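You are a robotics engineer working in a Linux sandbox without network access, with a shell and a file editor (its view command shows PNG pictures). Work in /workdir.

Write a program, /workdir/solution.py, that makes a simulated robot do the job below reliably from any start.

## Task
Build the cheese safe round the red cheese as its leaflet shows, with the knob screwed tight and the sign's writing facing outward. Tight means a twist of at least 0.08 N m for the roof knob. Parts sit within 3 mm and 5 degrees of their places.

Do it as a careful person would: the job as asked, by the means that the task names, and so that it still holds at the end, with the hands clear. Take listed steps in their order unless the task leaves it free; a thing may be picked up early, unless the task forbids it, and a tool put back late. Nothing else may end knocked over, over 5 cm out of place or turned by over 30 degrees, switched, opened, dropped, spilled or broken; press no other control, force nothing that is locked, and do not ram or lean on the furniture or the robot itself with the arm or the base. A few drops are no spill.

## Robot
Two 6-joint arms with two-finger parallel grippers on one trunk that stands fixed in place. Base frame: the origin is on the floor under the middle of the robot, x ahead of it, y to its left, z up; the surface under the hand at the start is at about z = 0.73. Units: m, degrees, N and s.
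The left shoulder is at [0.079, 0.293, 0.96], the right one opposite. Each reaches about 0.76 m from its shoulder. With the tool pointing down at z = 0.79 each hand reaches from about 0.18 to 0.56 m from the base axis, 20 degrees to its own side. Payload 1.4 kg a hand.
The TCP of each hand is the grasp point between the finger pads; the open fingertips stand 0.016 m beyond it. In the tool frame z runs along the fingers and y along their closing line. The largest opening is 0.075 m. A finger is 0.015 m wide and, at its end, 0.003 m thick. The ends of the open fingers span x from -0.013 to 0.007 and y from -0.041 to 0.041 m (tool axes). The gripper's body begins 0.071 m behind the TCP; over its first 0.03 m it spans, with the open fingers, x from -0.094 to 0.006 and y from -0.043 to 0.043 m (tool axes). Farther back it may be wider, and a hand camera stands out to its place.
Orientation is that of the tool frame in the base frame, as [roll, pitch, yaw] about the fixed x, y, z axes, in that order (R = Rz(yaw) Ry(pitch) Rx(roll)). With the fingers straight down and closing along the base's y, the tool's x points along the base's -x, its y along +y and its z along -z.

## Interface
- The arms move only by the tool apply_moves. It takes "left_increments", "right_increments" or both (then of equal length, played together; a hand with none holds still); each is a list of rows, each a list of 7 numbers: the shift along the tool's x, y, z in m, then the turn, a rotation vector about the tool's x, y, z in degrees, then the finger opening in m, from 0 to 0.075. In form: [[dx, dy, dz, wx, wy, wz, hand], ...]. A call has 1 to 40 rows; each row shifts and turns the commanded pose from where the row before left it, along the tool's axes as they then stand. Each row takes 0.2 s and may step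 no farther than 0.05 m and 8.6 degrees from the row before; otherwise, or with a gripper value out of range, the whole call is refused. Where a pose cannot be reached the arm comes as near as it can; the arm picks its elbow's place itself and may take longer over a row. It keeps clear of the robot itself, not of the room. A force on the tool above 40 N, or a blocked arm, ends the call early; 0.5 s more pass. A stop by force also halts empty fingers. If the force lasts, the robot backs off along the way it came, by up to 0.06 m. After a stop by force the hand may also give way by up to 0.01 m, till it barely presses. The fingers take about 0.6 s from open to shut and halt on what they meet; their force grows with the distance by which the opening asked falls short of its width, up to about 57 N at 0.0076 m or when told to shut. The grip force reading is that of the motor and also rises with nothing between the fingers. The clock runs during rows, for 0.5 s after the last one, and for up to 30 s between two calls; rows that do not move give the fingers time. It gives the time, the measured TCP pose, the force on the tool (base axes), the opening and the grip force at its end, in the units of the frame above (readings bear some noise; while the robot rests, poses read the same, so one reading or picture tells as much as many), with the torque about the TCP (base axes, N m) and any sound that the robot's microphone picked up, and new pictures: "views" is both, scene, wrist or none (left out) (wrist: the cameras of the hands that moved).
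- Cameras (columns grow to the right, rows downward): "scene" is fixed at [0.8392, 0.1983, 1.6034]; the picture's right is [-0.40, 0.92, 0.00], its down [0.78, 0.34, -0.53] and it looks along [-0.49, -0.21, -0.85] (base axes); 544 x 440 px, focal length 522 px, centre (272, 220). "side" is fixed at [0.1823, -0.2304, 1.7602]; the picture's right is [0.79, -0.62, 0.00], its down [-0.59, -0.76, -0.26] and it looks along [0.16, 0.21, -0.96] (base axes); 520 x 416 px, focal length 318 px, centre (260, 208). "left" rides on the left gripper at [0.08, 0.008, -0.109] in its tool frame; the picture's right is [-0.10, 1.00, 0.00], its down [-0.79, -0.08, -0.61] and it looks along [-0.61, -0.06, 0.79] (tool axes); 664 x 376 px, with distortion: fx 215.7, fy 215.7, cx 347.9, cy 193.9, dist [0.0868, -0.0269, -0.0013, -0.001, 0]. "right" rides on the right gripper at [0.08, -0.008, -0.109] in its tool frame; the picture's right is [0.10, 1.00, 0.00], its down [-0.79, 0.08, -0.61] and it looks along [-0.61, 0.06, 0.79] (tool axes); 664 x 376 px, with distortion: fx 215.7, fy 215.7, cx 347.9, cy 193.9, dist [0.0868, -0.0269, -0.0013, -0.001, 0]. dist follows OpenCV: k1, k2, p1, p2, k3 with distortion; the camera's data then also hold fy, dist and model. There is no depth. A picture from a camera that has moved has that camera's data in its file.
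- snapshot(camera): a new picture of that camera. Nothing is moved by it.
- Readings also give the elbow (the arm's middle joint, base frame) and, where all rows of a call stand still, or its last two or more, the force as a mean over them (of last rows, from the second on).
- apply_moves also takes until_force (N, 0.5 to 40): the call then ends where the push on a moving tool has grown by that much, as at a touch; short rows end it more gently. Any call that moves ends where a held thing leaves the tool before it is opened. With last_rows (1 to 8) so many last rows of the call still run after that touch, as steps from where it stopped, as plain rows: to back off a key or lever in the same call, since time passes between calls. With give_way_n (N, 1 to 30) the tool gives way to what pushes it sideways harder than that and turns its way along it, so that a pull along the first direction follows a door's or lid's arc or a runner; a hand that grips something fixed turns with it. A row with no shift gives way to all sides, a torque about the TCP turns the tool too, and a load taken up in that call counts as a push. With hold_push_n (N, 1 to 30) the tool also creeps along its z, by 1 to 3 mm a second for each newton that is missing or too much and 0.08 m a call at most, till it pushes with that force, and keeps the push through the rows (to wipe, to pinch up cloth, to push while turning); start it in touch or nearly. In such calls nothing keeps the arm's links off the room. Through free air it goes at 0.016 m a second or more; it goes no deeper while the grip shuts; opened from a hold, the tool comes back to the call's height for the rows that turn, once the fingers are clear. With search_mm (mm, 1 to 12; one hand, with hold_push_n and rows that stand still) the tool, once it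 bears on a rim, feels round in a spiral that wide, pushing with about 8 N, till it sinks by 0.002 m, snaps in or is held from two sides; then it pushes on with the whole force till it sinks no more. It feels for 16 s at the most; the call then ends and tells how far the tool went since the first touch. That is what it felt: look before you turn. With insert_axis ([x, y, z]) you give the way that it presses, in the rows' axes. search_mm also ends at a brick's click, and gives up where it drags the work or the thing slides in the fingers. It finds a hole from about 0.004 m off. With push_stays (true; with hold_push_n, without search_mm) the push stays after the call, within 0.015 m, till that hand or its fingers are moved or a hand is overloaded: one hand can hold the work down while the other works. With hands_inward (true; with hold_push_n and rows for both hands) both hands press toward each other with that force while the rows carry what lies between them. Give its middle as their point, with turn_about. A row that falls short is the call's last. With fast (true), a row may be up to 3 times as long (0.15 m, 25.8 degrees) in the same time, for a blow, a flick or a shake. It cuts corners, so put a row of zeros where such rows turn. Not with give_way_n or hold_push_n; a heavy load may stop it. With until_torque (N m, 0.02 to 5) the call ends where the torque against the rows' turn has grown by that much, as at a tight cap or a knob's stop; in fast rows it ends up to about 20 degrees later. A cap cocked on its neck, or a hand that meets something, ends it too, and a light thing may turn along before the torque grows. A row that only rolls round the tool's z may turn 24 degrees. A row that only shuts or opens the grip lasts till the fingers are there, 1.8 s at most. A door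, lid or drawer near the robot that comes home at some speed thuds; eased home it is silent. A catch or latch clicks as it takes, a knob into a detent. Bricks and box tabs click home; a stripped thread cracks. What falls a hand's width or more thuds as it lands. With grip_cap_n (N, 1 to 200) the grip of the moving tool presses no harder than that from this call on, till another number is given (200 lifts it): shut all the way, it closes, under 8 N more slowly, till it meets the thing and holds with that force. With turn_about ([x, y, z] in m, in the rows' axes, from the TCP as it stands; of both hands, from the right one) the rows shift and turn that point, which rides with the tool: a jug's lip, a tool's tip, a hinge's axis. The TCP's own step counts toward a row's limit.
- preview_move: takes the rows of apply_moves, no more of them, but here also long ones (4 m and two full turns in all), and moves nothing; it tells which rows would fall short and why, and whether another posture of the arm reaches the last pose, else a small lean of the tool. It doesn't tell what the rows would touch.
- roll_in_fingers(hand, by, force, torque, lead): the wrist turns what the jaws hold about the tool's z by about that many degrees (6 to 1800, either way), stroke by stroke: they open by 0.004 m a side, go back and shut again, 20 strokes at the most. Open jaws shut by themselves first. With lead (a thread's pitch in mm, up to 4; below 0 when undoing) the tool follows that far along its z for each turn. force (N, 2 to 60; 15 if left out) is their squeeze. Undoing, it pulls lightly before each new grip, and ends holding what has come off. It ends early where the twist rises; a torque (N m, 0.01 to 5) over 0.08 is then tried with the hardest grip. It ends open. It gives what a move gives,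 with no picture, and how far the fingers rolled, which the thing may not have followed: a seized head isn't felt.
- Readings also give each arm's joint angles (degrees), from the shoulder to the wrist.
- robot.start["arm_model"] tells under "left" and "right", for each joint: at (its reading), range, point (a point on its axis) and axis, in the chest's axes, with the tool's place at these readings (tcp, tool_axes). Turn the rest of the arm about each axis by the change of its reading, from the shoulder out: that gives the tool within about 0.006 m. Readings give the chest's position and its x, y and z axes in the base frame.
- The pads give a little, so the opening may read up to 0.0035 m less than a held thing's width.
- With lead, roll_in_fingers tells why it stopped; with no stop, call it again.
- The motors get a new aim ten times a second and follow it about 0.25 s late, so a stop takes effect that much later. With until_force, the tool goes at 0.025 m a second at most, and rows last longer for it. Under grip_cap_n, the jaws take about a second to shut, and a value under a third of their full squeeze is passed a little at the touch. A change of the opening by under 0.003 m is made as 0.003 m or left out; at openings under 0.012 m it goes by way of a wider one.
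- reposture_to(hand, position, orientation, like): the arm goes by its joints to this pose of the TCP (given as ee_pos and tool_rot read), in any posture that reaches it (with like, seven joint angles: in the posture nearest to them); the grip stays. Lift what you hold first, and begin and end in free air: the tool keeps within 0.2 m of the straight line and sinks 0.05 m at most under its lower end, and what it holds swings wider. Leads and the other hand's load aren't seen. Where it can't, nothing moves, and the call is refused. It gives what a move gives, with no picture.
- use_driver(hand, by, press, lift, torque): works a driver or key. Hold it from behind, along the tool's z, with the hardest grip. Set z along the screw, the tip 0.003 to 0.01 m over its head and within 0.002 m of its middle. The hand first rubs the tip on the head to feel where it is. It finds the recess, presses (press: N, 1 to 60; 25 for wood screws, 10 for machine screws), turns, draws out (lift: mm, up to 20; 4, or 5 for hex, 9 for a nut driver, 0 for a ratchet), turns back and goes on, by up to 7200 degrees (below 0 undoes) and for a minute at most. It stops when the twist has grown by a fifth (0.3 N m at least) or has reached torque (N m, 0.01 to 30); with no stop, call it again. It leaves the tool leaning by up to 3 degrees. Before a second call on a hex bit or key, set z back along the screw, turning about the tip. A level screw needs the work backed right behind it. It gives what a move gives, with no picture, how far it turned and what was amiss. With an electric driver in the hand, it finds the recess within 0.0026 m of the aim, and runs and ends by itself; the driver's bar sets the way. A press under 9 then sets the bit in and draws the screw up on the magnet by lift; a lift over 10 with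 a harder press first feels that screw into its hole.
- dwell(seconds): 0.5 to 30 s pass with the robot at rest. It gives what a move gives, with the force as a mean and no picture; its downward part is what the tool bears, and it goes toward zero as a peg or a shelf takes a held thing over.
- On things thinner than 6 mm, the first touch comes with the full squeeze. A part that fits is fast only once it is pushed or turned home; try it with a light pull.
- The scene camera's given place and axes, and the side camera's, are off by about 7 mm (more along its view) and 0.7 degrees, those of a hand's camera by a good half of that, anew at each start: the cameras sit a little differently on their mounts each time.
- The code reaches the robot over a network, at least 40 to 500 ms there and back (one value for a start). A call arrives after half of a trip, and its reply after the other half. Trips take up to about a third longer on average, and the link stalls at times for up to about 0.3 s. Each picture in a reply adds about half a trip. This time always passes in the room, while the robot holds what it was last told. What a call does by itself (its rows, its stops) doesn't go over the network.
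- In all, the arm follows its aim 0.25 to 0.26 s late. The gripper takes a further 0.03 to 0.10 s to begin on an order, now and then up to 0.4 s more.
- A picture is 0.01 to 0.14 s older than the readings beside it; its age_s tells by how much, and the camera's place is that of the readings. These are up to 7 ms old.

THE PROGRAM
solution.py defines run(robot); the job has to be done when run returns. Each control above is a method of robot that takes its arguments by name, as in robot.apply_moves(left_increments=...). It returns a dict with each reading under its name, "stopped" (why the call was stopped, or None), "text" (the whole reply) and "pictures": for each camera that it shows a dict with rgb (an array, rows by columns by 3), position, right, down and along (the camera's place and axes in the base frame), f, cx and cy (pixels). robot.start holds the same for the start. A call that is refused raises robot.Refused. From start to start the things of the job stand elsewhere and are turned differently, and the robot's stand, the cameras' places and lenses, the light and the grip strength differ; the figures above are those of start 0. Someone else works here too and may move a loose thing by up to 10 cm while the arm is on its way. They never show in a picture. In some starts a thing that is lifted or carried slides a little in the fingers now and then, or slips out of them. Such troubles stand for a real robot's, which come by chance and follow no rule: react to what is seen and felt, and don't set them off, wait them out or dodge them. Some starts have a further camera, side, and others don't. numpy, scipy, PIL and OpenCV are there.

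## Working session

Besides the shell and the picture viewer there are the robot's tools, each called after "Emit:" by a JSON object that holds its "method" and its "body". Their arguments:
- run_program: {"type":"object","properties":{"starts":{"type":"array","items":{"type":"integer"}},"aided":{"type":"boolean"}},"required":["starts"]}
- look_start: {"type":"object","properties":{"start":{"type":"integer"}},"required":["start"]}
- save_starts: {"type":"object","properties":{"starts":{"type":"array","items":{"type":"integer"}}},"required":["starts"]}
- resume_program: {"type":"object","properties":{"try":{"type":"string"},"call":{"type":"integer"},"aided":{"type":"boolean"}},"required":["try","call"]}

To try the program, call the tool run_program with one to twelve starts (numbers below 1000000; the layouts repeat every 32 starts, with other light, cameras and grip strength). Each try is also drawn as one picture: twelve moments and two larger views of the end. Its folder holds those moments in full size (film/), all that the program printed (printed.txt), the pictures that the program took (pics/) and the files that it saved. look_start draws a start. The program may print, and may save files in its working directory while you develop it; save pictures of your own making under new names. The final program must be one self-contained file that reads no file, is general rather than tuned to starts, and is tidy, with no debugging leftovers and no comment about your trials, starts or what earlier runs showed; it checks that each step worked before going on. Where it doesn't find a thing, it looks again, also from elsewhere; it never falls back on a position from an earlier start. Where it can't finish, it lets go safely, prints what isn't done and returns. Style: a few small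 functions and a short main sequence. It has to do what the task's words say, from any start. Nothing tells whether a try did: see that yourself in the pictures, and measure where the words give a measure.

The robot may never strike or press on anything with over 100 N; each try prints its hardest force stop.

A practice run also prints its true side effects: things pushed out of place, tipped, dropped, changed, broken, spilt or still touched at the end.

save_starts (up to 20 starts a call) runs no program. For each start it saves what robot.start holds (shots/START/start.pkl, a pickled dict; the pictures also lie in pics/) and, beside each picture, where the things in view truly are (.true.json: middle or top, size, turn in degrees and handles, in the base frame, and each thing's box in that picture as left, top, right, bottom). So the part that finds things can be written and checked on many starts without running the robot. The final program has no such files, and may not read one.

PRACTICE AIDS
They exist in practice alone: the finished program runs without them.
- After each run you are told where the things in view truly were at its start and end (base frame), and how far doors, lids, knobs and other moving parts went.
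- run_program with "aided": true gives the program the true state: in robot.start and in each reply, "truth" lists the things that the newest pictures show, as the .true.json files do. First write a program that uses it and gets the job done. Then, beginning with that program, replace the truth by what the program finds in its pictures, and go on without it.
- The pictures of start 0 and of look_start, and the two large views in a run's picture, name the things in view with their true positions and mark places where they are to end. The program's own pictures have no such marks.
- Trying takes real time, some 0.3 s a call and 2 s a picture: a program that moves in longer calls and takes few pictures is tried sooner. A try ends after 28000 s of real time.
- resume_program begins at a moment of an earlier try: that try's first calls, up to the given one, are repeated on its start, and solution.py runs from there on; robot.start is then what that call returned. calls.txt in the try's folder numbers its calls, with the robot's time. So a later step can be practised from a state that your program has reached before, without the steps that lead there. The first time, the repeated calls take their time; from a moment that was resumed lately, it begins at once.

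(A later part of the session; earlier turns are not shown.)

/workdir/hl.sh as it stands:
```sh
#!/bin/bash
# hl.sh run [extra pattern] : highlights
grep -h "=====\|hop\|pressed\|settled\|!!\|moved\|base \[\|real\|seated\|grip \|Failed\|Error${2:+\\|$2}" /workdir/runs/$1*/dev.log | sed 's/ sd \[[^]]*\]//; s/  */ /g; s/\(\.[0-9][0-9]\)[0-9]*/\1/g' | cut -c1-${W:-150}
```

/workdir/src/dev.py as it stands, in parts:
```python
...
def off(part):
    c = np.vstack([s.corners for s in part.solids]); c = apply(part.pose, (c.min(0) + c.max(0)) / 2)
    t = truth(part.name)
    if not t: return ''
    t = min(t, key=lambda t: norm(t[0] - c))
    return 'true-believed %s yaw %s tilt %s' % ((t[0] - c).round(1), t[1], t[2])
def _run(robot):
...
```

```bash
cd /workdir; W=170 ./hl.sh 022_start2/ 2>/dev/null | head -0; grep -h "=====\|hop\|pressed\|settled\|!!\|moved\|base \[\|seated\|grip\|Failed\|search \|hover" runs/022_start2/dev.log | sed 's/ sd \[[^]]*\]//; s/  */ /g; s/\(\.[0-9]\)[0-9]*/\1/g; s/true-believed/tb/' | cut -c1-150 > v/l.txt; wc -l v/l.txt; head -32 v/l.txt; echo ...; sed -n '/===== knob/,$p' v/l.txt | head -70
```

```text
189 v/l.txt
[0] ===== looking round call 0 real 0
[5] search cheese merit 0.8 (array([-177.8, -344.6, 1.3]), np.float64(13.8), 'tb [-1. 9.7 4.2] yaw 85.0 tilt 15')
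[6] search dish merit 1.0 (array([-159.5, -162.4, 10.0]), np.float64(0.4), 'tb [ 0.5 0.4 -0.1] yaw 175.0 tilt 0')
[7] search knob merit 1.1 (array([-217.2, 150.8, -0.0]), np.float64(0.1), 'tb [0.2 0.1 0.1] yaw 168.0 tilt 0')
[7] ===== dish call 7 real 15
[8] search dish merit 1.0 (array([-159.5, -162.5, 9.9]), np.float64(0.4), 'tb [0.4 0.5 0. ] yaw 175.0 tilt 0')
[8] grip dish right [-32. -17. 27.] lean 5 head -63 -60 merit 25
[11] hover dish [-0.1 0.8 -1.1 -0.3 -1.1 -1.0] tb [-0. 0.4 0.6] yaw 175.0 tilt 0
[16] right 3 rows {'grip_cap_n': 200} tool [-194.7 -177.0 35.2] lag [-2.1 -0.1 -0.7] F [-1.3 -0.8 0.2] w 3.3 t 29.3
[16] gripped dish 3.3
[25] hop 0 [-0.9 -0.4 -7.9 -0.3 0.0 0.0] tb [-1. -0.5 5. ] yaw 177.0 tilt 2
[26] pressed [-1.4 -1. -5.5 -0.6 0.1 0.0] tb [-0.6 1. 6.6] yaw 177.0 tilt 1
[30] settled dish 0.9 [-1.5 -0.3 -0.6 -1.0 -0.6 -0.1] tb [-0.3 0.3 0.7] yaw 177.0 tilt 0
[30] ===== cheese call 30 real 75
[31] search cheese merit 0.8 False
[32] search cheese merit 0.8 (array([-182.3, -344.2, 2.5]), np.float64(13.8), 'tb [3.2 9.3 3. ] yaw 85.0 tilt 15')
[32] grip cheese right [-2. 0. 38.] lean 20 head -6 0 merit 24
[34] hover cheese [ 4.5 8.8 1.4 0.7 0.1 -1.9] tb [-1.4 0.3 1.5] yaw 85.0 tilt 15
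[36] hover cheese [-0.0 0.4 -0.1 0.0 0.0 -0.2] tb [-1.4 -0.1 1.7] yaw 85.0 tilt 15
[41] right 3 rows {'grip_cap_n': 4.5} tool [-176.2 -344.8 41.5] lag [ 1.1 -0.6 1.0] F [ 0. 0.9 -1.2] w 55.2 t 74.6
[41] gripped cheese 55.1
[50] hop 0 [-0.8 0.5 -1.4 -0.0 0.0 -0.0] tb [-0.4 -0.4 1.4] yaw 93.0 tilt 0
[53] settled cheese 0.5 [-0.8 -0.2 -0.4 -0.0 0.1 0.0] tb [-0.4 0.4 0.4] yaw 93.0 tilt 0
[53] ===== making room call 53 real 129
[53] ===== drawing the base near call 53 real 129
[54] grip base left [-63. 63. 44.] lean 5 head -45 -45 merit 36
[61] moved [-65.2 75.0 -0.5 ]
[65] base [-64.1 72.5 0.0 0.0 0.0 -1.0] [([-75.0, 73.0, 24.0], -91.0, 0)]
[65] ===== post 1 call 65 real 165
[65] grip post left [ 0. 0. 74.] lean 35 head -0 -91 merit 33
[68] hover post [ 0.1 0. -0.0 -0.1 0.0 0.0] tb [-0.1 0.1 0.8] yaw -180.0 tilt 0
[73] left 3 rows {'grip_cap_n': 200} tool [ 69.9 133.0 101.0] lag [-0.3 -1.3 0.5] F [ 0.1 0.8 -0.2] w 23.1 t 141.6
...
[302] ===== knob call 302 real 1075
[303] search knob merit 1.3 (array([-216.9, 150.2, -0.0]), np.float64(0.1), 'tb [-0.1 0.7 0. ] yaw 168.0 tilt 0')
[303] grip knob left [-1. -1. 30.] lean 10 head -121 89 merit 23
[306] hover knob [-0.0 0.3 -0.1 0.1 -0.6 -0.9] tb [-0.2 0.4 0.2] yaw 168.0 tilt 0
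[311] left 3 rows {'grip_cap_n': 20} tool [-217.6 148.0 31.5] lag [-1.5 0.3 1.5] F [-0.8 0.1 -0.6] w 31.0 t 702.8
[311] gripped knob 31.0
[320] hop 0 [-0.3 2.1 -4.0 0.0 0.1 0.2] tb [-0.8 -1.1 -0.5] yaw 19.0 tilt 1
[321] pressed [-0.8 1.8 -1.8 0.3 0.1 0.2] tb [-0.3 -0.7 1.3] yaw 20.0 tilt 0
[325] settled knob 0.8 [-0.1 0.3 -0.4 -0.0 -0.0 -0.0] tb [-0.7 0.6 -0.1] yaw 20.0 tilt 0
[325] ===== screwing call 325 real 1144
[325] grip sweep left 15 65 -120
[336] left 3 rows {'grip_cap_n': 8} tool [-66.0 72.3 168.4] lag [-1.3 1.1 -0.0] F [-3.9 2.3 0.2] w 31.2 t 768.4
[337] hop stroke 0 False [-0.2 0.9 -2.3 0.3 0.3 0.4] [-1.5 0.3 -4.5 0.2 0.5 -0.5] [-0.0, -0.1, 0.0] 31.2
[342] hop knob [ 0.1 0.1 17.4 ] tb [0.2 1.4 0.4] yaw -165.0 tilt 0 [-64.8 72.6 0.5 0.1 -0.0 -1.3]
[348] left 3 rows {'grip_cap_n': 8} tool [-64.8 73.6 171.2 ] lag [0.2 0.4 2.5] F [ 2.6 -0.9 1. ] w 31.2 t 802.9
[349] hop stroke 1 False [-0.6 0.2 0.0 -0.0 -0.2 0.4] [-1.1 0.8 -7.1 0.6 1.0 -0.6] [0.0, 0.0, 0.0] 31.2
[354] hop knob [ 0.0 0.1 16.7] tb [0.5 1.9 0.1] yaw 10.0 tilt 0 [-65.1 72.0 0.4 0.1 -0.0 -1.4]
[360] left 3 rows {'grip_cap_n': 8} tool [-64.9 72.8 165.9] lag [ 0.3 0.5 -3. ] F [ 2.4 -1.2 -0.2] w 31.0 t 838.7
[361] hop stroke 2 False [ 0.4 1.0 -4.7 0.2 0.0 0.3] [-2.2 0.1 -2.2 0.3 0.8 -0.4] [0.0, -0.0, 0.0] 31.0
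[366] hop knob [ 0.0 0.1 16.0] tb [0.6 2.2 0.9] yaw -175.0 tilt 0 [-65.3 71.7 0.3 0.1 0.0 -1.5]
[372] left 3 rows {'grip_cap_n': 8} tool [-64.2 72.2 172.2] lag [1.3 0.3 4.2] F [ 3.3 -2.3 1.8] w 31.0 t 874.5
[373] hop stroke 3 False [ 0.3 0.1 1.8 -0.0 -0.2 0.2] [-2.2 1.0 -8.8 0.6 1.0 -0.3] [-0.0, -0.0, 0.1] 31.0
[378] hop knob [ 0.0 0.1 15.3] tb [1.7 2.6 0.6] yaw 4.0 tilt 0 [-65.5 71.4 0.4 0.1 0.0 -1.5]
[384] left 3 rows {'grip_cap_n': 8} tool [-64.6 72.2 168.7] lag [0.8 0.6 1.3] F [ 1.1 -1.2 1.8] w 31.2 t 909.9
[385] hop stroke 4 False [-0.7 -1.4 0.0 -0.1 -0.2 -0.0] [-1.2 2.4 -7.0 0.6 1.1 -0.0] [-0.0, -0.0, 0.1] 31.0
[390] hop knob [ 0.0 0.1 14.8 ] tb [1.8 2.9 1.1] yaw -177.0 tilt 0 [-65.6 71.2 0.4 0.2 0.0 -1.5]
[396] left 3 rows {'grip_cap_n': 8} tool [-65.3 72.4 163.4] lag [ 0.0 1.0 -3.5] F [-3.2 3.1 -0.5] w 31.2 t 945.7
[397] hop stroke 5 False [ 0.1 0.5 -4.1 0.1 -0.0 0.2] [-1.9 0.4 -2.8 0.2 0.9 -0.4 ] [0.0, 0.0, 0.0] 31.2
[402] hop knob [ 0. 0.1 14.2] tb [1.9 3. 0.7] yaw 0.0 tilt 0 [-65.7 71.1 0.3 0.2 0.0 -1.5]
[408] left 3 rows {'grip_cap_n': 8} tool [-65.7 70.7 168.4] lag [-0.2 -0.8 2.0] F [ 4.3 -2.8 0.8] w 31.2 t 980.8
[409] hop stroke 6 False [-0.3 -0.8 1.1 -0.2 -0.3 0.4] [-1.6 2.0 -8.1 0.7 1.2 -0.5] [0.0, 0.1, 0.0] 31.2
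[414] hop knob [-0.0 0.1 13.6] tb [2. 3.3 1.3] yaw 176.0 tilt 0 [-65.8 71.0 0.4 0.2 0.0 -1.6]
[420] left 3 rows {'grip_cap_n': 8} tool [-65.2 70.8 167.1] lag [ 0.0 -0.1 2.9] F [ 1.8 -2.1 1.2] w 31.5 t 1017.1
[421] hop stroke 7 False [-0.0 0.0 0.1 -0.0 -0.1 0.5] [-1.9 1.2 -7.2 0.5 1.1 -0.5] [0.0, -0.0, 0.0] 31.5
[426] hop knob [-0.1 0.2 13.1] tb [1.9 3.5 0.8] yaw -8.0 tilt 0 [-65.7 70.9 0.4 0.3 0.0 -1.7]
[432] left 3 rows {'grip_cap_n': 8} tool [-66.1 71.3 166.9] lag [-1.0 0.4 0.4] F [-4.5 3. 0.2] w 31.5 t 1051.6
[433] hop stroke 8 False [-0.8 0.7 -0.4 0.1 0.1 0.3] [-1.1 0.4 -6.5 0.3 0.8 -0.3] [-0.0, -0.0, 0.0] 31.2
[438] hop knob [-0.1 0.2 12.5] tb [2. 3.6 0.3] yaw 166.0 tilt 0 [-65.6 70.8 0.4 0.3 0.0 -1.7]
[444] left 3 rows {'grip_cap_n': 8} tool [-66.6 70.6 160.5] lag [ 0.3 0.1 -2.1] F [-3.4 2.5 -0.6] w 31.0 t 1085.9
[445] hop stroke 9 False [-1.9 0.4 -5.5 0.6 0.5 0.0] [ 0.0 0.7 -1.2 -0.1 0.3 -0.1] [-0.0, -0.0, 0.0] 30.8
[450] hop knob [-0.1 0.2 12.2] tb [2.1 3.8 0.7] yaw -18.0 tilt 0 [-65.7 70.6 0.4 0.3 0.0 -1.8 ]
[456] left 3 rows {'grip_cap_n': 8} tool [-66.1 71.0 161.7] lag [ 0.2 0.3 -1.2] F [-0.6 -0.2 0.1] w 31.2 t 1120.2
[457] hop stroke 10 False [-0.2 2.1 -4.8 0.5 0.2 0.2] [-1.7 -0.9 -2.0 -0.0 0.6 -0.4] [0.0, -0.1, 0.1] 31.0
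[462] hop knob [-0.1 0.2 11.6] tb [2.3 4.1 0.3] yaw 160.0 tilt 0 [-65.7 70.3 0.4 0.3 0. -1.8]
[468] left 3 rows {'grip_cap_n': 8} tool [-65.5 69.7 165.1 ] lag [ 0.1 -0.3 0.5 ] F [-4. 2.1 0.3] w 31.2 t 1156.7
[469] hop stroke 11 False [-0.0 1.0 -1.5 0.0 -0.1 0.7] [-1.9 0.2 -5.4 0.5 1.0 -0.9] [0.0, 0.0, 0.1] 31.2
[474] hop knob [-0.1 0.2 11.2] tb [2.2 3.3 0.8] yaw 18.0 tilt 0 [-65.5 70.3 0.3 0.3 -0.0 -2.0]
[480] left 3 rows {'grip_cap_n': 8} tool [-67.1 69.5 160.8] lag [-0.2 -0.6 -1.4 ] F [ 0.2 -1.2 0.6] w 31.2 t 1191.8
[481] !! apply_moves stopped in row 38 (left hand): the held thing left the tool; the commanded pose is now the measured one ['stopped in row 38 (left
[481] !! stopped at [-76.2 52.4 160.5] F [ 0.2 -0.8 0.6]
[481] hop stroke 12 True [-10.3 -17.1 -2.6 -3.1 1.9 -1.1] [0. 0. 0. 0. 0. 0.] [-0.0, -0.0, 0.0] 0.0
[485] hop knob [-0.3 0.2 10.8] tb [2.9 3.5 1.1] yaw 20.0 tilt 0 [-64.9 71.0 0.3 0.3 -0.0 -1.7]
[486] ===== sign call 486 real 1839
[486] grip sign left [-6. 0. 42.] lean 50 head -0 -2 merit 24
[488] hover sign [-0.7 -0.8 0.2 0.0 0.0 -0.0] tb [ 0.7 0.8 -0.3] yaw -90.0 tilt 0
[493] left 3 rows {'grip_cap_n': 200} tool [-181.9 116.9 53.0] lag [ 1.6 -0.1 -0.8] F [-0.4 0.7 0.6] w 51.0 t 1229.1
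[493] gripped sign 51.0
[502] hop 0 [-2.1 3.1 -7.4 0.4 0.7 -0.1] tb [ 1.9 1. 18.3] yaw -91.0 tilt 0
[503] pressed [-6.4 3.9 -7.1 0.7 1.5 -0.2] tb [ 2.8 1.3 19. ] yaw -91.0 tilt 1
[507] settled sign 0.5 [ 0.7 2.5 -1.2 -1.4 0.2 0.6] tb [10.3 -0.2 9. ] yaw -91.0 tilt 31
[507] the sign is not seated
[507] ===== clear call 507 real 1901
```

View /workdir/runs/022_start2/film.png

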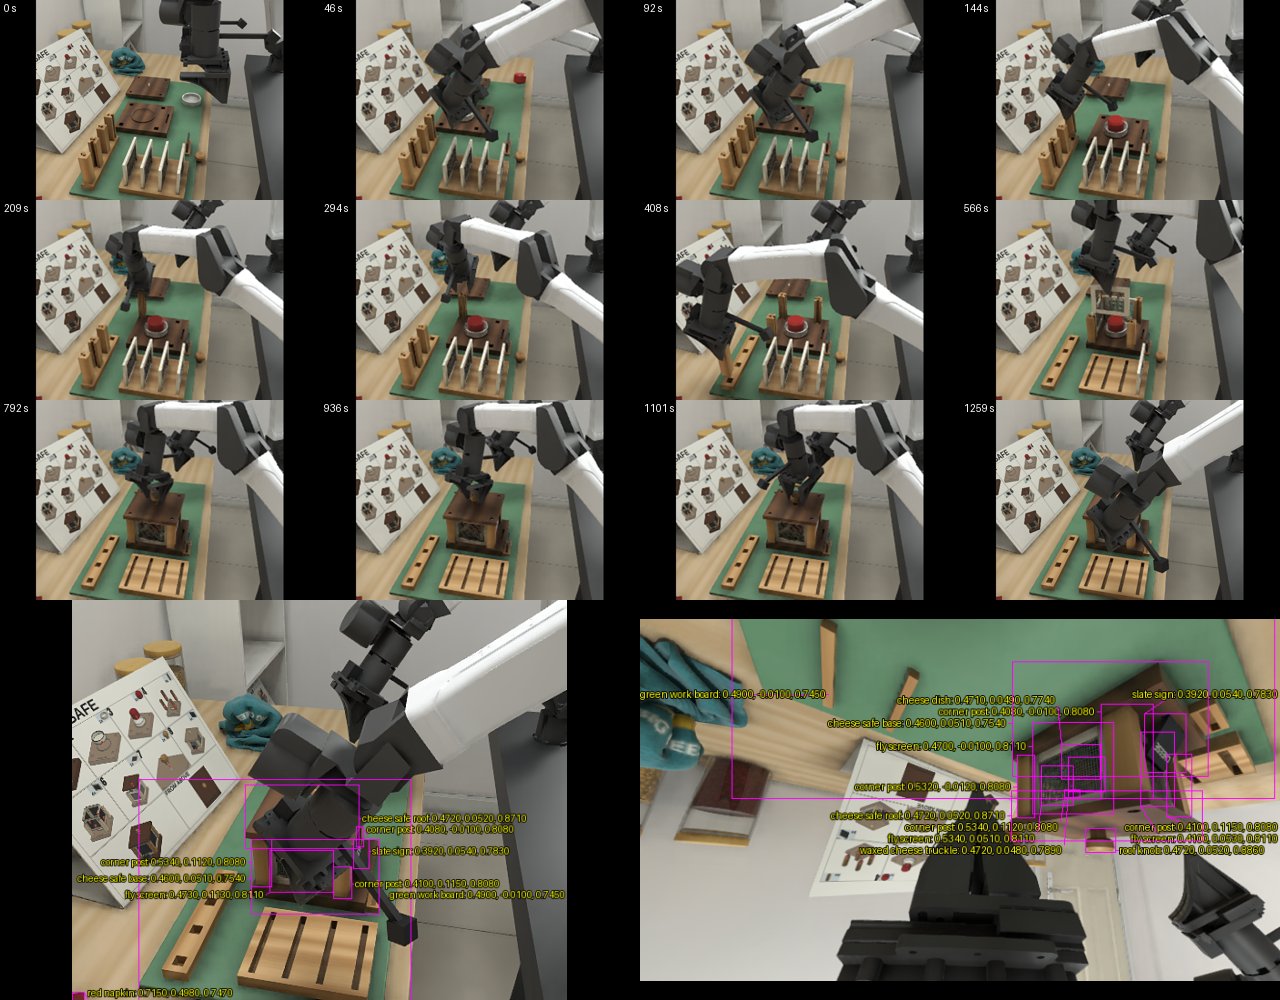

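```bash
cd /workdir && cat > hl.sh <<'EOF'
#!/bin/bash
# hl.sh run [extra pattern] : highlights
d=$(ls -d /workdir/runs/$1 /workdir/runs/$1* 2>/dev/null | head -1)
grep -h "=====\|hop\|pressed\|settled\|!!\|moved\|base \[\|seated\|\] grip \|Failed\|Error\|search \|trouble${2:+\\|$2}" $d/dev.log | sed 's/ sd \[[^]]*\]//; s/  */ /g; s/\(\.[0-9]\)[0-9]*/\1/g; s/true-believed/tb/; s/np.float64//; s/array//' | cut -c1-${W:-130}
EOF
./hl.sh 022_start23 "drag\|hover" | sed -n '/making room/,$p' | grep -v "stirred" | head -48; sed -n '/===== sign/,$p' runs/022_start2/dev.log | sed 's/ sd \[[^]]*\]//; s/  */ /g; s/\(\.[0-9]\)[0-9]*/\1/g; s/true-believed/tb/' | cut -c1-130 | grep -v "fit .* refit" | head -40
```

```text
[56] ===== making room call 56 real 127
[57] search knob merit 0.8 False
[58] search knob merit 0.8 False
[60] search knob merit 1.3 (([-174.7, 20.3, 9.7 ]), (0.2), 'tb [-0.3 -0.5 0.3] yaw 101.0 tilt 0')
[60] grip knob right [-0. 0. 30.] lean 0 head -1 -0 merit 37
[62] hover knob [-0.3 -0.7 0.6 0.0 0.5 -0.3] tb [ 0.2 0.2 -0.4] yaw 101.0 tilt 0
[76] hop 0 [ 1.8 0.6 0.0 0.1 -0.2 -0.0] tb [ 0.2 0.4 -0. ] yaw 102.0 tilt 0
[79] ===== drawing the base near call 79 real 186
[79] drag [-41.5 49.9 0. ]
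[80] grip base left [-63. 63. 44.] lean 5 head -45 -45 merit 36
[87] moved [-48.3 54.1 -0.0]
[91] base [-48.0 54.2 -0.0 -0.0 0.0 -0.0] [([-59.0, 55.0, 24.0], -90.0, 0)]
[91] ===== post 1 call 91 real 222
[91] grip post left [ 0. 0. 74.] lean 40 head -0 -90 merit 33
[94] hover post [-0.2 0.0 -0.1 -0.0 0. 0.0] tb [-1.7 -0. 0.9] yaw -180.0 tilt 1
[108] hop 0 [ 1.0 -0.7 0.1 0.0 -0.0 0.1] tb [0.2 1.2 0.8] yaw 90.0 tilt 1
[110] hop 1 [-0.8 0.6 -0.9 0.0 -0.1 -0.0] tb [1.1 1.8 1.8] yaw 90.0 tilt 1
[112] pressed [-0.8 0.8 -1.4 0.2 0.0 -0.1] tb [-0. -0.3 2.3] yaw 90.0 tilt 1
[116] settled post 0.7 [-0.5 -0.5 -0.1 -0.2 -0. -0.1] tb [-0.2 0.9 1. ] yaw 90.0 tilt 0
[116] ===== post 2 call 116 real 328
[116] grip post left [ 0. 0. 74.] lean 35 head -0 -90 merit 33
[119] hover post [ 0.2 -0.0 -0.0 -0.0 0.0 -0.0] tb [-0.2 0.1 0.8] yaw -90.0 tilt 0
[133] hop 0 [ 1.1 -0.5 2.6 -0.1 -0.3 0.0] tb [ 0.1 0.8 -1.8] yaw -180.0 tilt 2
[135] hop 1 [ 0.7 -0.3 2.6 -0.1 -0.2 0.0] tb [ 0.5 0.6 -1.8] yaw -180.0 tilt 2
[137] hop 2 [ 0.6 -0.7 2.3 -0.1 -0.3 -0.1] tb [ 0.4 -0.2 -1.5] yaw -180.0 tilt 2
[143] hop 3 [ 1.0 -0.9 2.9 -0.2 -0.3 -0.0] tb [-0.4 0.3 -2.1] yaw 180.0 tilt 2
[145] hop 4 [ 1.4 -0.1 2.7 -0.1 -0.3 0.0] tb [-0.2 -0.5 -1.9] yaw 180.0 tilt 2
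[147] hop 5 [-0.0 -1.4 2.4 -0.1 -0.4 -0.1] tb [ 0.3 0.2 -1.6] yaw 180.0 tilt 2
[153] hop 6 [ 1.7 -0.7 1.8 -0.1 -0.4 0.0] tb [-0.2 -0.4 -1. ] yaw 180.0 tilt 2
[155] hop 7 [ 0.6 -1.0 1.9 -0.3 -0.2 -0.0] tb [ 0.1 -0.7 -1. ] yaw 179.0 tilt 2
[157] hop 8 [ 0.5 -1.1 2.3 -0.2 -0.3 -0.1] tb [ 0.1 -0.3 -1.5] yaw 179.0 tilt 2
[163] hop 9 [ 0.9 -1. 2.3 -0.2 -0.3 -0.1] tb [-0.4 0.4 -1.5] yaw 180.0 tilt 2
[165] hop 10 [ 1.6 -0.1 2.8 -0.1 -0.4 -0.0] tb [ 0.7 0.8 -1.9] yaw 180.0 tilt 2
[167] hop 11 [ 0.5 -2.0 2.6 -0.1 -0.4 -0.0] tb [ 1. 1.4 -1.8] yaw 180.0 tilt 2
[173] hop 12 [ 0.1 -1.1 2.4 -0.1 -0.2 -0.2] tb [ 0.5 1.2 -1.5] yaw 179.0 tilt 2
[175] hop 13 [-0.0 -0.6 2.9 -0.1 -0.3 0.0] tb [ 0.1 -0.8 -2. ] yaw 180.0 tilt 2
[177] hop 14 [-0.9 0.6 4.5 -0.3 0.0 0.2] tb [-0.1 0.6 -3.7] yaw -180.0 tilt 3
[183] hop 15 [ 0.8 -0.6 3.1 -0.2 -0.3 -0.1] tb [-0.7 -1.2 -2.2] yaw 179.0 tilt 3
[185] hop 16 [ 1.4 0.5 4.0 -0.1 -0.4 0.1] tb [-1.1 -1.9 -3.2] yaw 180.0 tilt 3
[187] hop 17 [ 0.6 -1.2 3.4 -0.1 -0.1 0.0] tb [-0.5 0.1 -2.6] yaw 180.0 tilt 3
[193] hop 18 [-0.6 -0.3 3.2 -0.1 -0.1 0.0] tb [-0.2 0. -2.3] yaw 180.0 tilt 2
[195] hop 19 [-0.3 0.1 -2.5 0.1 -0.2 -0.1] tb [ 0.3 -0.3 -2.5] yaw 180.0 tilt 2
[197] pressed [-0.1 2.5 2.5 0.2 -0.0 0.1] tb [-0.1 -0.2 -1.7] yaw 180.0 tilt 2
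[201] settled post 0.6 [-0.1 0.6 -0.2 -0.0 -0.0 0.0] tb [-0.1 0.8 1.2] yaw 180.0 tilt 0
[201] ===== post 3 call 201 real 753
[201] grip post left [ 0. 0. 74.] lean 30 head -90 -90 merit 34
[204] hover post [ 0.0 -0.1 -0.0 0.0 -0.0 -0.0] tb [-0.1 0.2 0.8] yaw 0.0 tilt 0
[218] hop 0 [-0.3 0.5 -0.9 0.0 -0.1 -0.0] tb [0.8 2.5 1.6] yaw 0.0 tilt 0
[486] ===== sign call 486 real 1839
[486] grip sign left [-6. 0. 42.] lean 50 head -0 -2 merit 24
[487] left 29 rows tool [-178.6 120. 94.1] lag [2.1 0.5 1.4] F [ 0.6 -2.3 0. ] w 71.3 t 1218.6
[488] picture 145 left
[488] fit 145 look m 0.6 n 751 s 1.8 [-0.8 -0.3 -0.0 0.1 0.4 0.2]
[488] hover sign [-0.7 -0.8 0.2 0.0 0.0 -0.0] tb [ 0.7 0.8 -0.3] yaw -90.0 tilt 0
[489] left 6 rows tool [-179.1 115.4 56.3] lag [ 3.0 -1.1 2.4] F [-0.2 1.6 3. ] w 71.3 t 1221.5
[490] left 9 rows tool [-180.2 116. 54.1] lag [ 1.7 -0.7 0.3 ] F [-0.2 -0.4 -0.2] w 71.3 t 1224.2
[491] picture 146 left
[491] fit 146 look m 0.6 n 535 s 1.4 [-0.5 -0.4 -1. 0.2 0.0 0.2]
[492] left 9 rows tool [-181.9 116.9 53.2 ] lag [ 1.6 -0.0 -0.8] F [-1.4 0.3 1.5] w 71.3 t 1227.5
[493] left 3 rows {'grip_cap_n': 200} tool [-181.9 116.9 53.0] lag [ 1.6 -0.1 -0.8] F [-0.4 0.7 0.6] w 51.0 t 1229.1
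[493] gripped sign 51.0
[494] picture 147 left
[494] fit 147 look m 0.6 n 506 s 0.6 [-0.0 -0.1 0.2 0.0 0.1 0.0]
[495] left 6 rows tool [-184.4 118.3 84.4] lag [-0.3 1.1 -4.2] F [ 0.8 0.5 -2.3] w 51.0 t 1232.0
[496] picture 148 left
[496] fit 148 look m 0.6 n 698 s 1.2 [-0.7 -0.2 -0.5 -0.0 0.1 0.1]
[496] follow 148 sign m 0.8 [-0.7 0.3 0.0 0.1 0.1 0.0] tb [ 1.4 1.5 -0.7] yaw -90.0 tilt 1
[497] left 2 rows tool [-160.2 74.7 86.8] lag [-0.6 1.8 -3.3] F [-1.2 3.8 0.6] w 51.0 t 1234.9
[498] left 1 rows tool [-160.3 75.2 83.2] lag [-0.9 2.2 -4.2] F [-1. 2.2 0. ] w 51.0 t 1235.9
[499] left 9 rows tool [-158.3 74.2 84.4] lag [ 1.1 1.2 -3.0] F [-1.9 1.1 0.5] w 51.0 t 1238.5
[500] picture 149 left
[500] fit 149 look m 0.6 n 613 s 1.4 [ 0.0 -0.1 0.6 0.1 0.4 0.0]
[500] follow 149 sign m 0.5 [ -0.1 0.2 -18.3 0.2 0.0 -0.0] tb [ 1. 1. 17.3] yaw -92.0 tilt 0
[501] picture 150 right
[501] fit 150 look m 0.7 n 550 s 1.3 [-0.0 0.6 -0.1 0.3 0. 0.0]
[501] fit 150 watch m 0.7 n 676 s 2.9 [ 0.4 -0.6 -0.9 -0.3 -0.0 -0.7 ]
[501] follow 150 sign m 0.4 [0. 0. 0. 0. 0. 0.] tb [ 1. 1. 17.3] yaw -92.0 tilt 0
[502] left 20 rows tool [-161.1 75.8 85.9] lag [ 2.4 -0.3 1.0] F [-0.1 -0.1 2.7] w 51.0 t 1246.3
[502] hop 0 [-2.1 3.1 -7.4 0.4 0.7 -0.1] tb [ 1.9 1. 18.3] yaw -91.0 tilt 0
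[503] left 7 rows tool [-164.6 76.4 74.4 ] lag [10.4 -8.7 13.0] F [-1. 0.7 4.5] w 51.0 t 1248.5
[503] pressed [-6.4 3.9 -7.1 0.7 1.5 -0.2] tb [ 2.8 1.3 19. ] yaw -91.0 tilt 1
[504] left 3 rows tool [-162.9 77.0 75.6 ] lag [-0.9 1.9 -2.8] F [-0.8 2.1 -0.8] w 51.0 t 1249.9
[505] left 3 rows tool [-160.3 74.7 78.3] lag [ 1.5 -0.3 0.0] F [ 0.7 -1.1 -0.7] w 71.9 t 1251.5
[506] left 6 rows tool [-160.5 74.7 115.2 ] lag [-0.1 -0.2 -2.8] F [ 1.4 -0.5 -1.3] w 71.9 t 1253.4
[507] picture 151 left
[507] fit 151 look m 0.6 n 498 s 1.2 [-0.2 -0.3 -0.9 -0.0 0.2 0.1]
[507] settled sign 0.5 [ 0.7 2.5 -1.2 -1.4 0.2 0.6] tb [10.3 -0.2 9. ] yaw -91.0 tilt 31
[507] the sign is not seated
```

View /workdir/runs/022_start23/film.png

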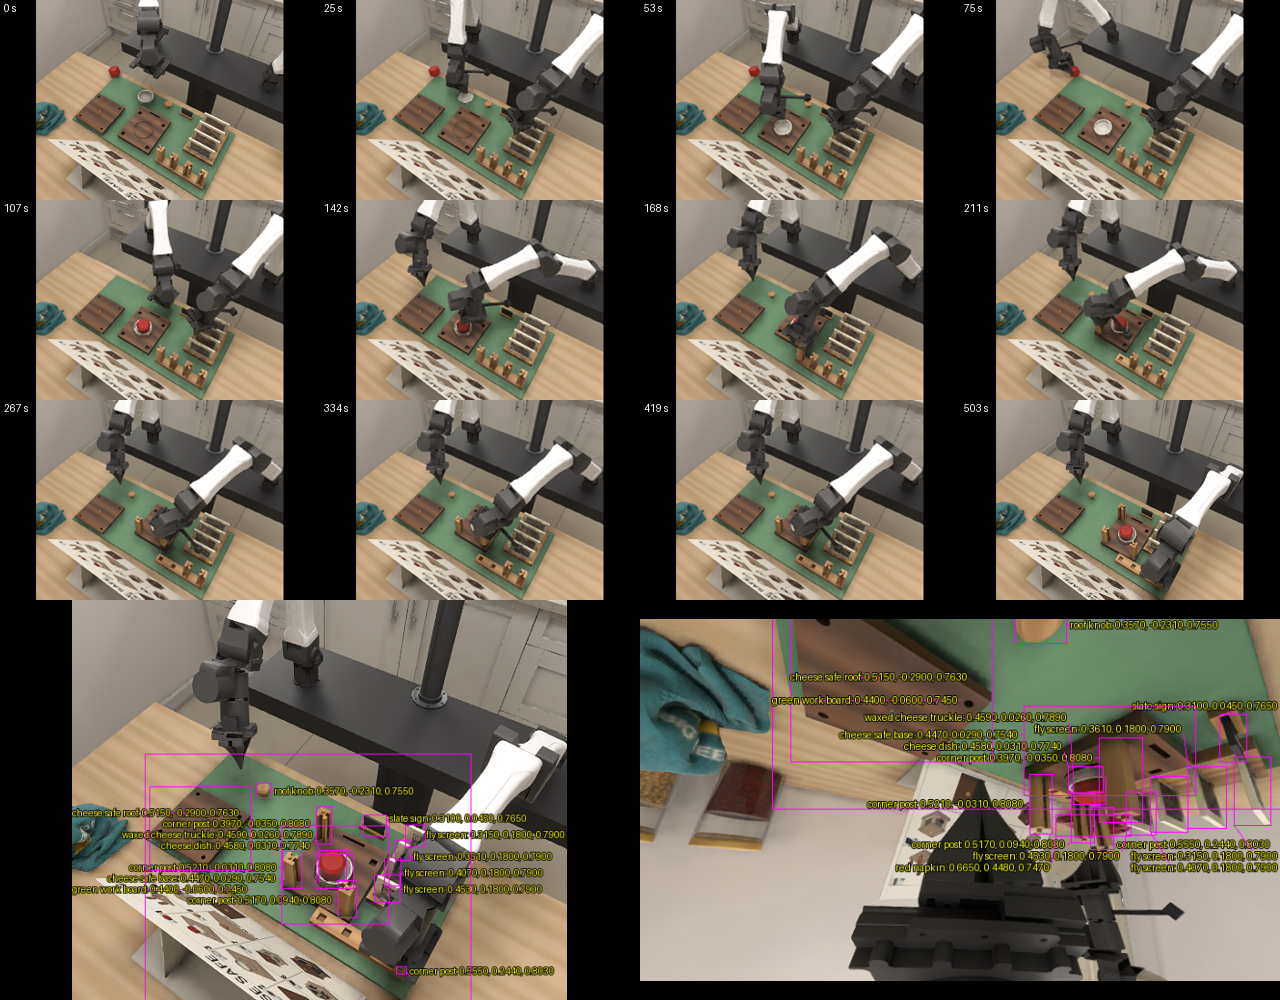

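```bash
cd /workdir && ls && wc -l src/*.py dev.py && cat src/a_geom.py src/b_kit.py
```

```text
G.json
H.json
X.pkl
__pycache__
ba.py
ba_frames.pkl
ba_poses.pkl
baf.py
body.py
body2.py
build.sh
dr.sh
dry.py
dry_patch.py
e1.py
e2.py
e3.py
e4.py
e5.py
e6.py
e7.py
geo.py
hl.sh
kin.py
lg.sh
lib.py
mont.py
o.py
pics
plot.py
pv.py
reach.py
res.sh
runs
shape.py
shots
solution.py
src
src_old
start0
t1.py
t10.py
t11.py
t12.py
t13.py
t14.py
t15.py
t16.py
t17.py
t2.py
t3.py
t4.py
t5.py
t6.py
t7.py
t8.py
t9.py
v
vis.py
  180 src/a_geom.py
   64 src/b_kit.py
  165 src/c_vision.py
  227 src/d_arm.py
  110 src/dev.py
  213 src/e_bench.py
  173 src/f_hands.py
  169 src/g_steps.py
   13 src/h_main.py
 1314 totalwc: dev.py: No such file or directory
```

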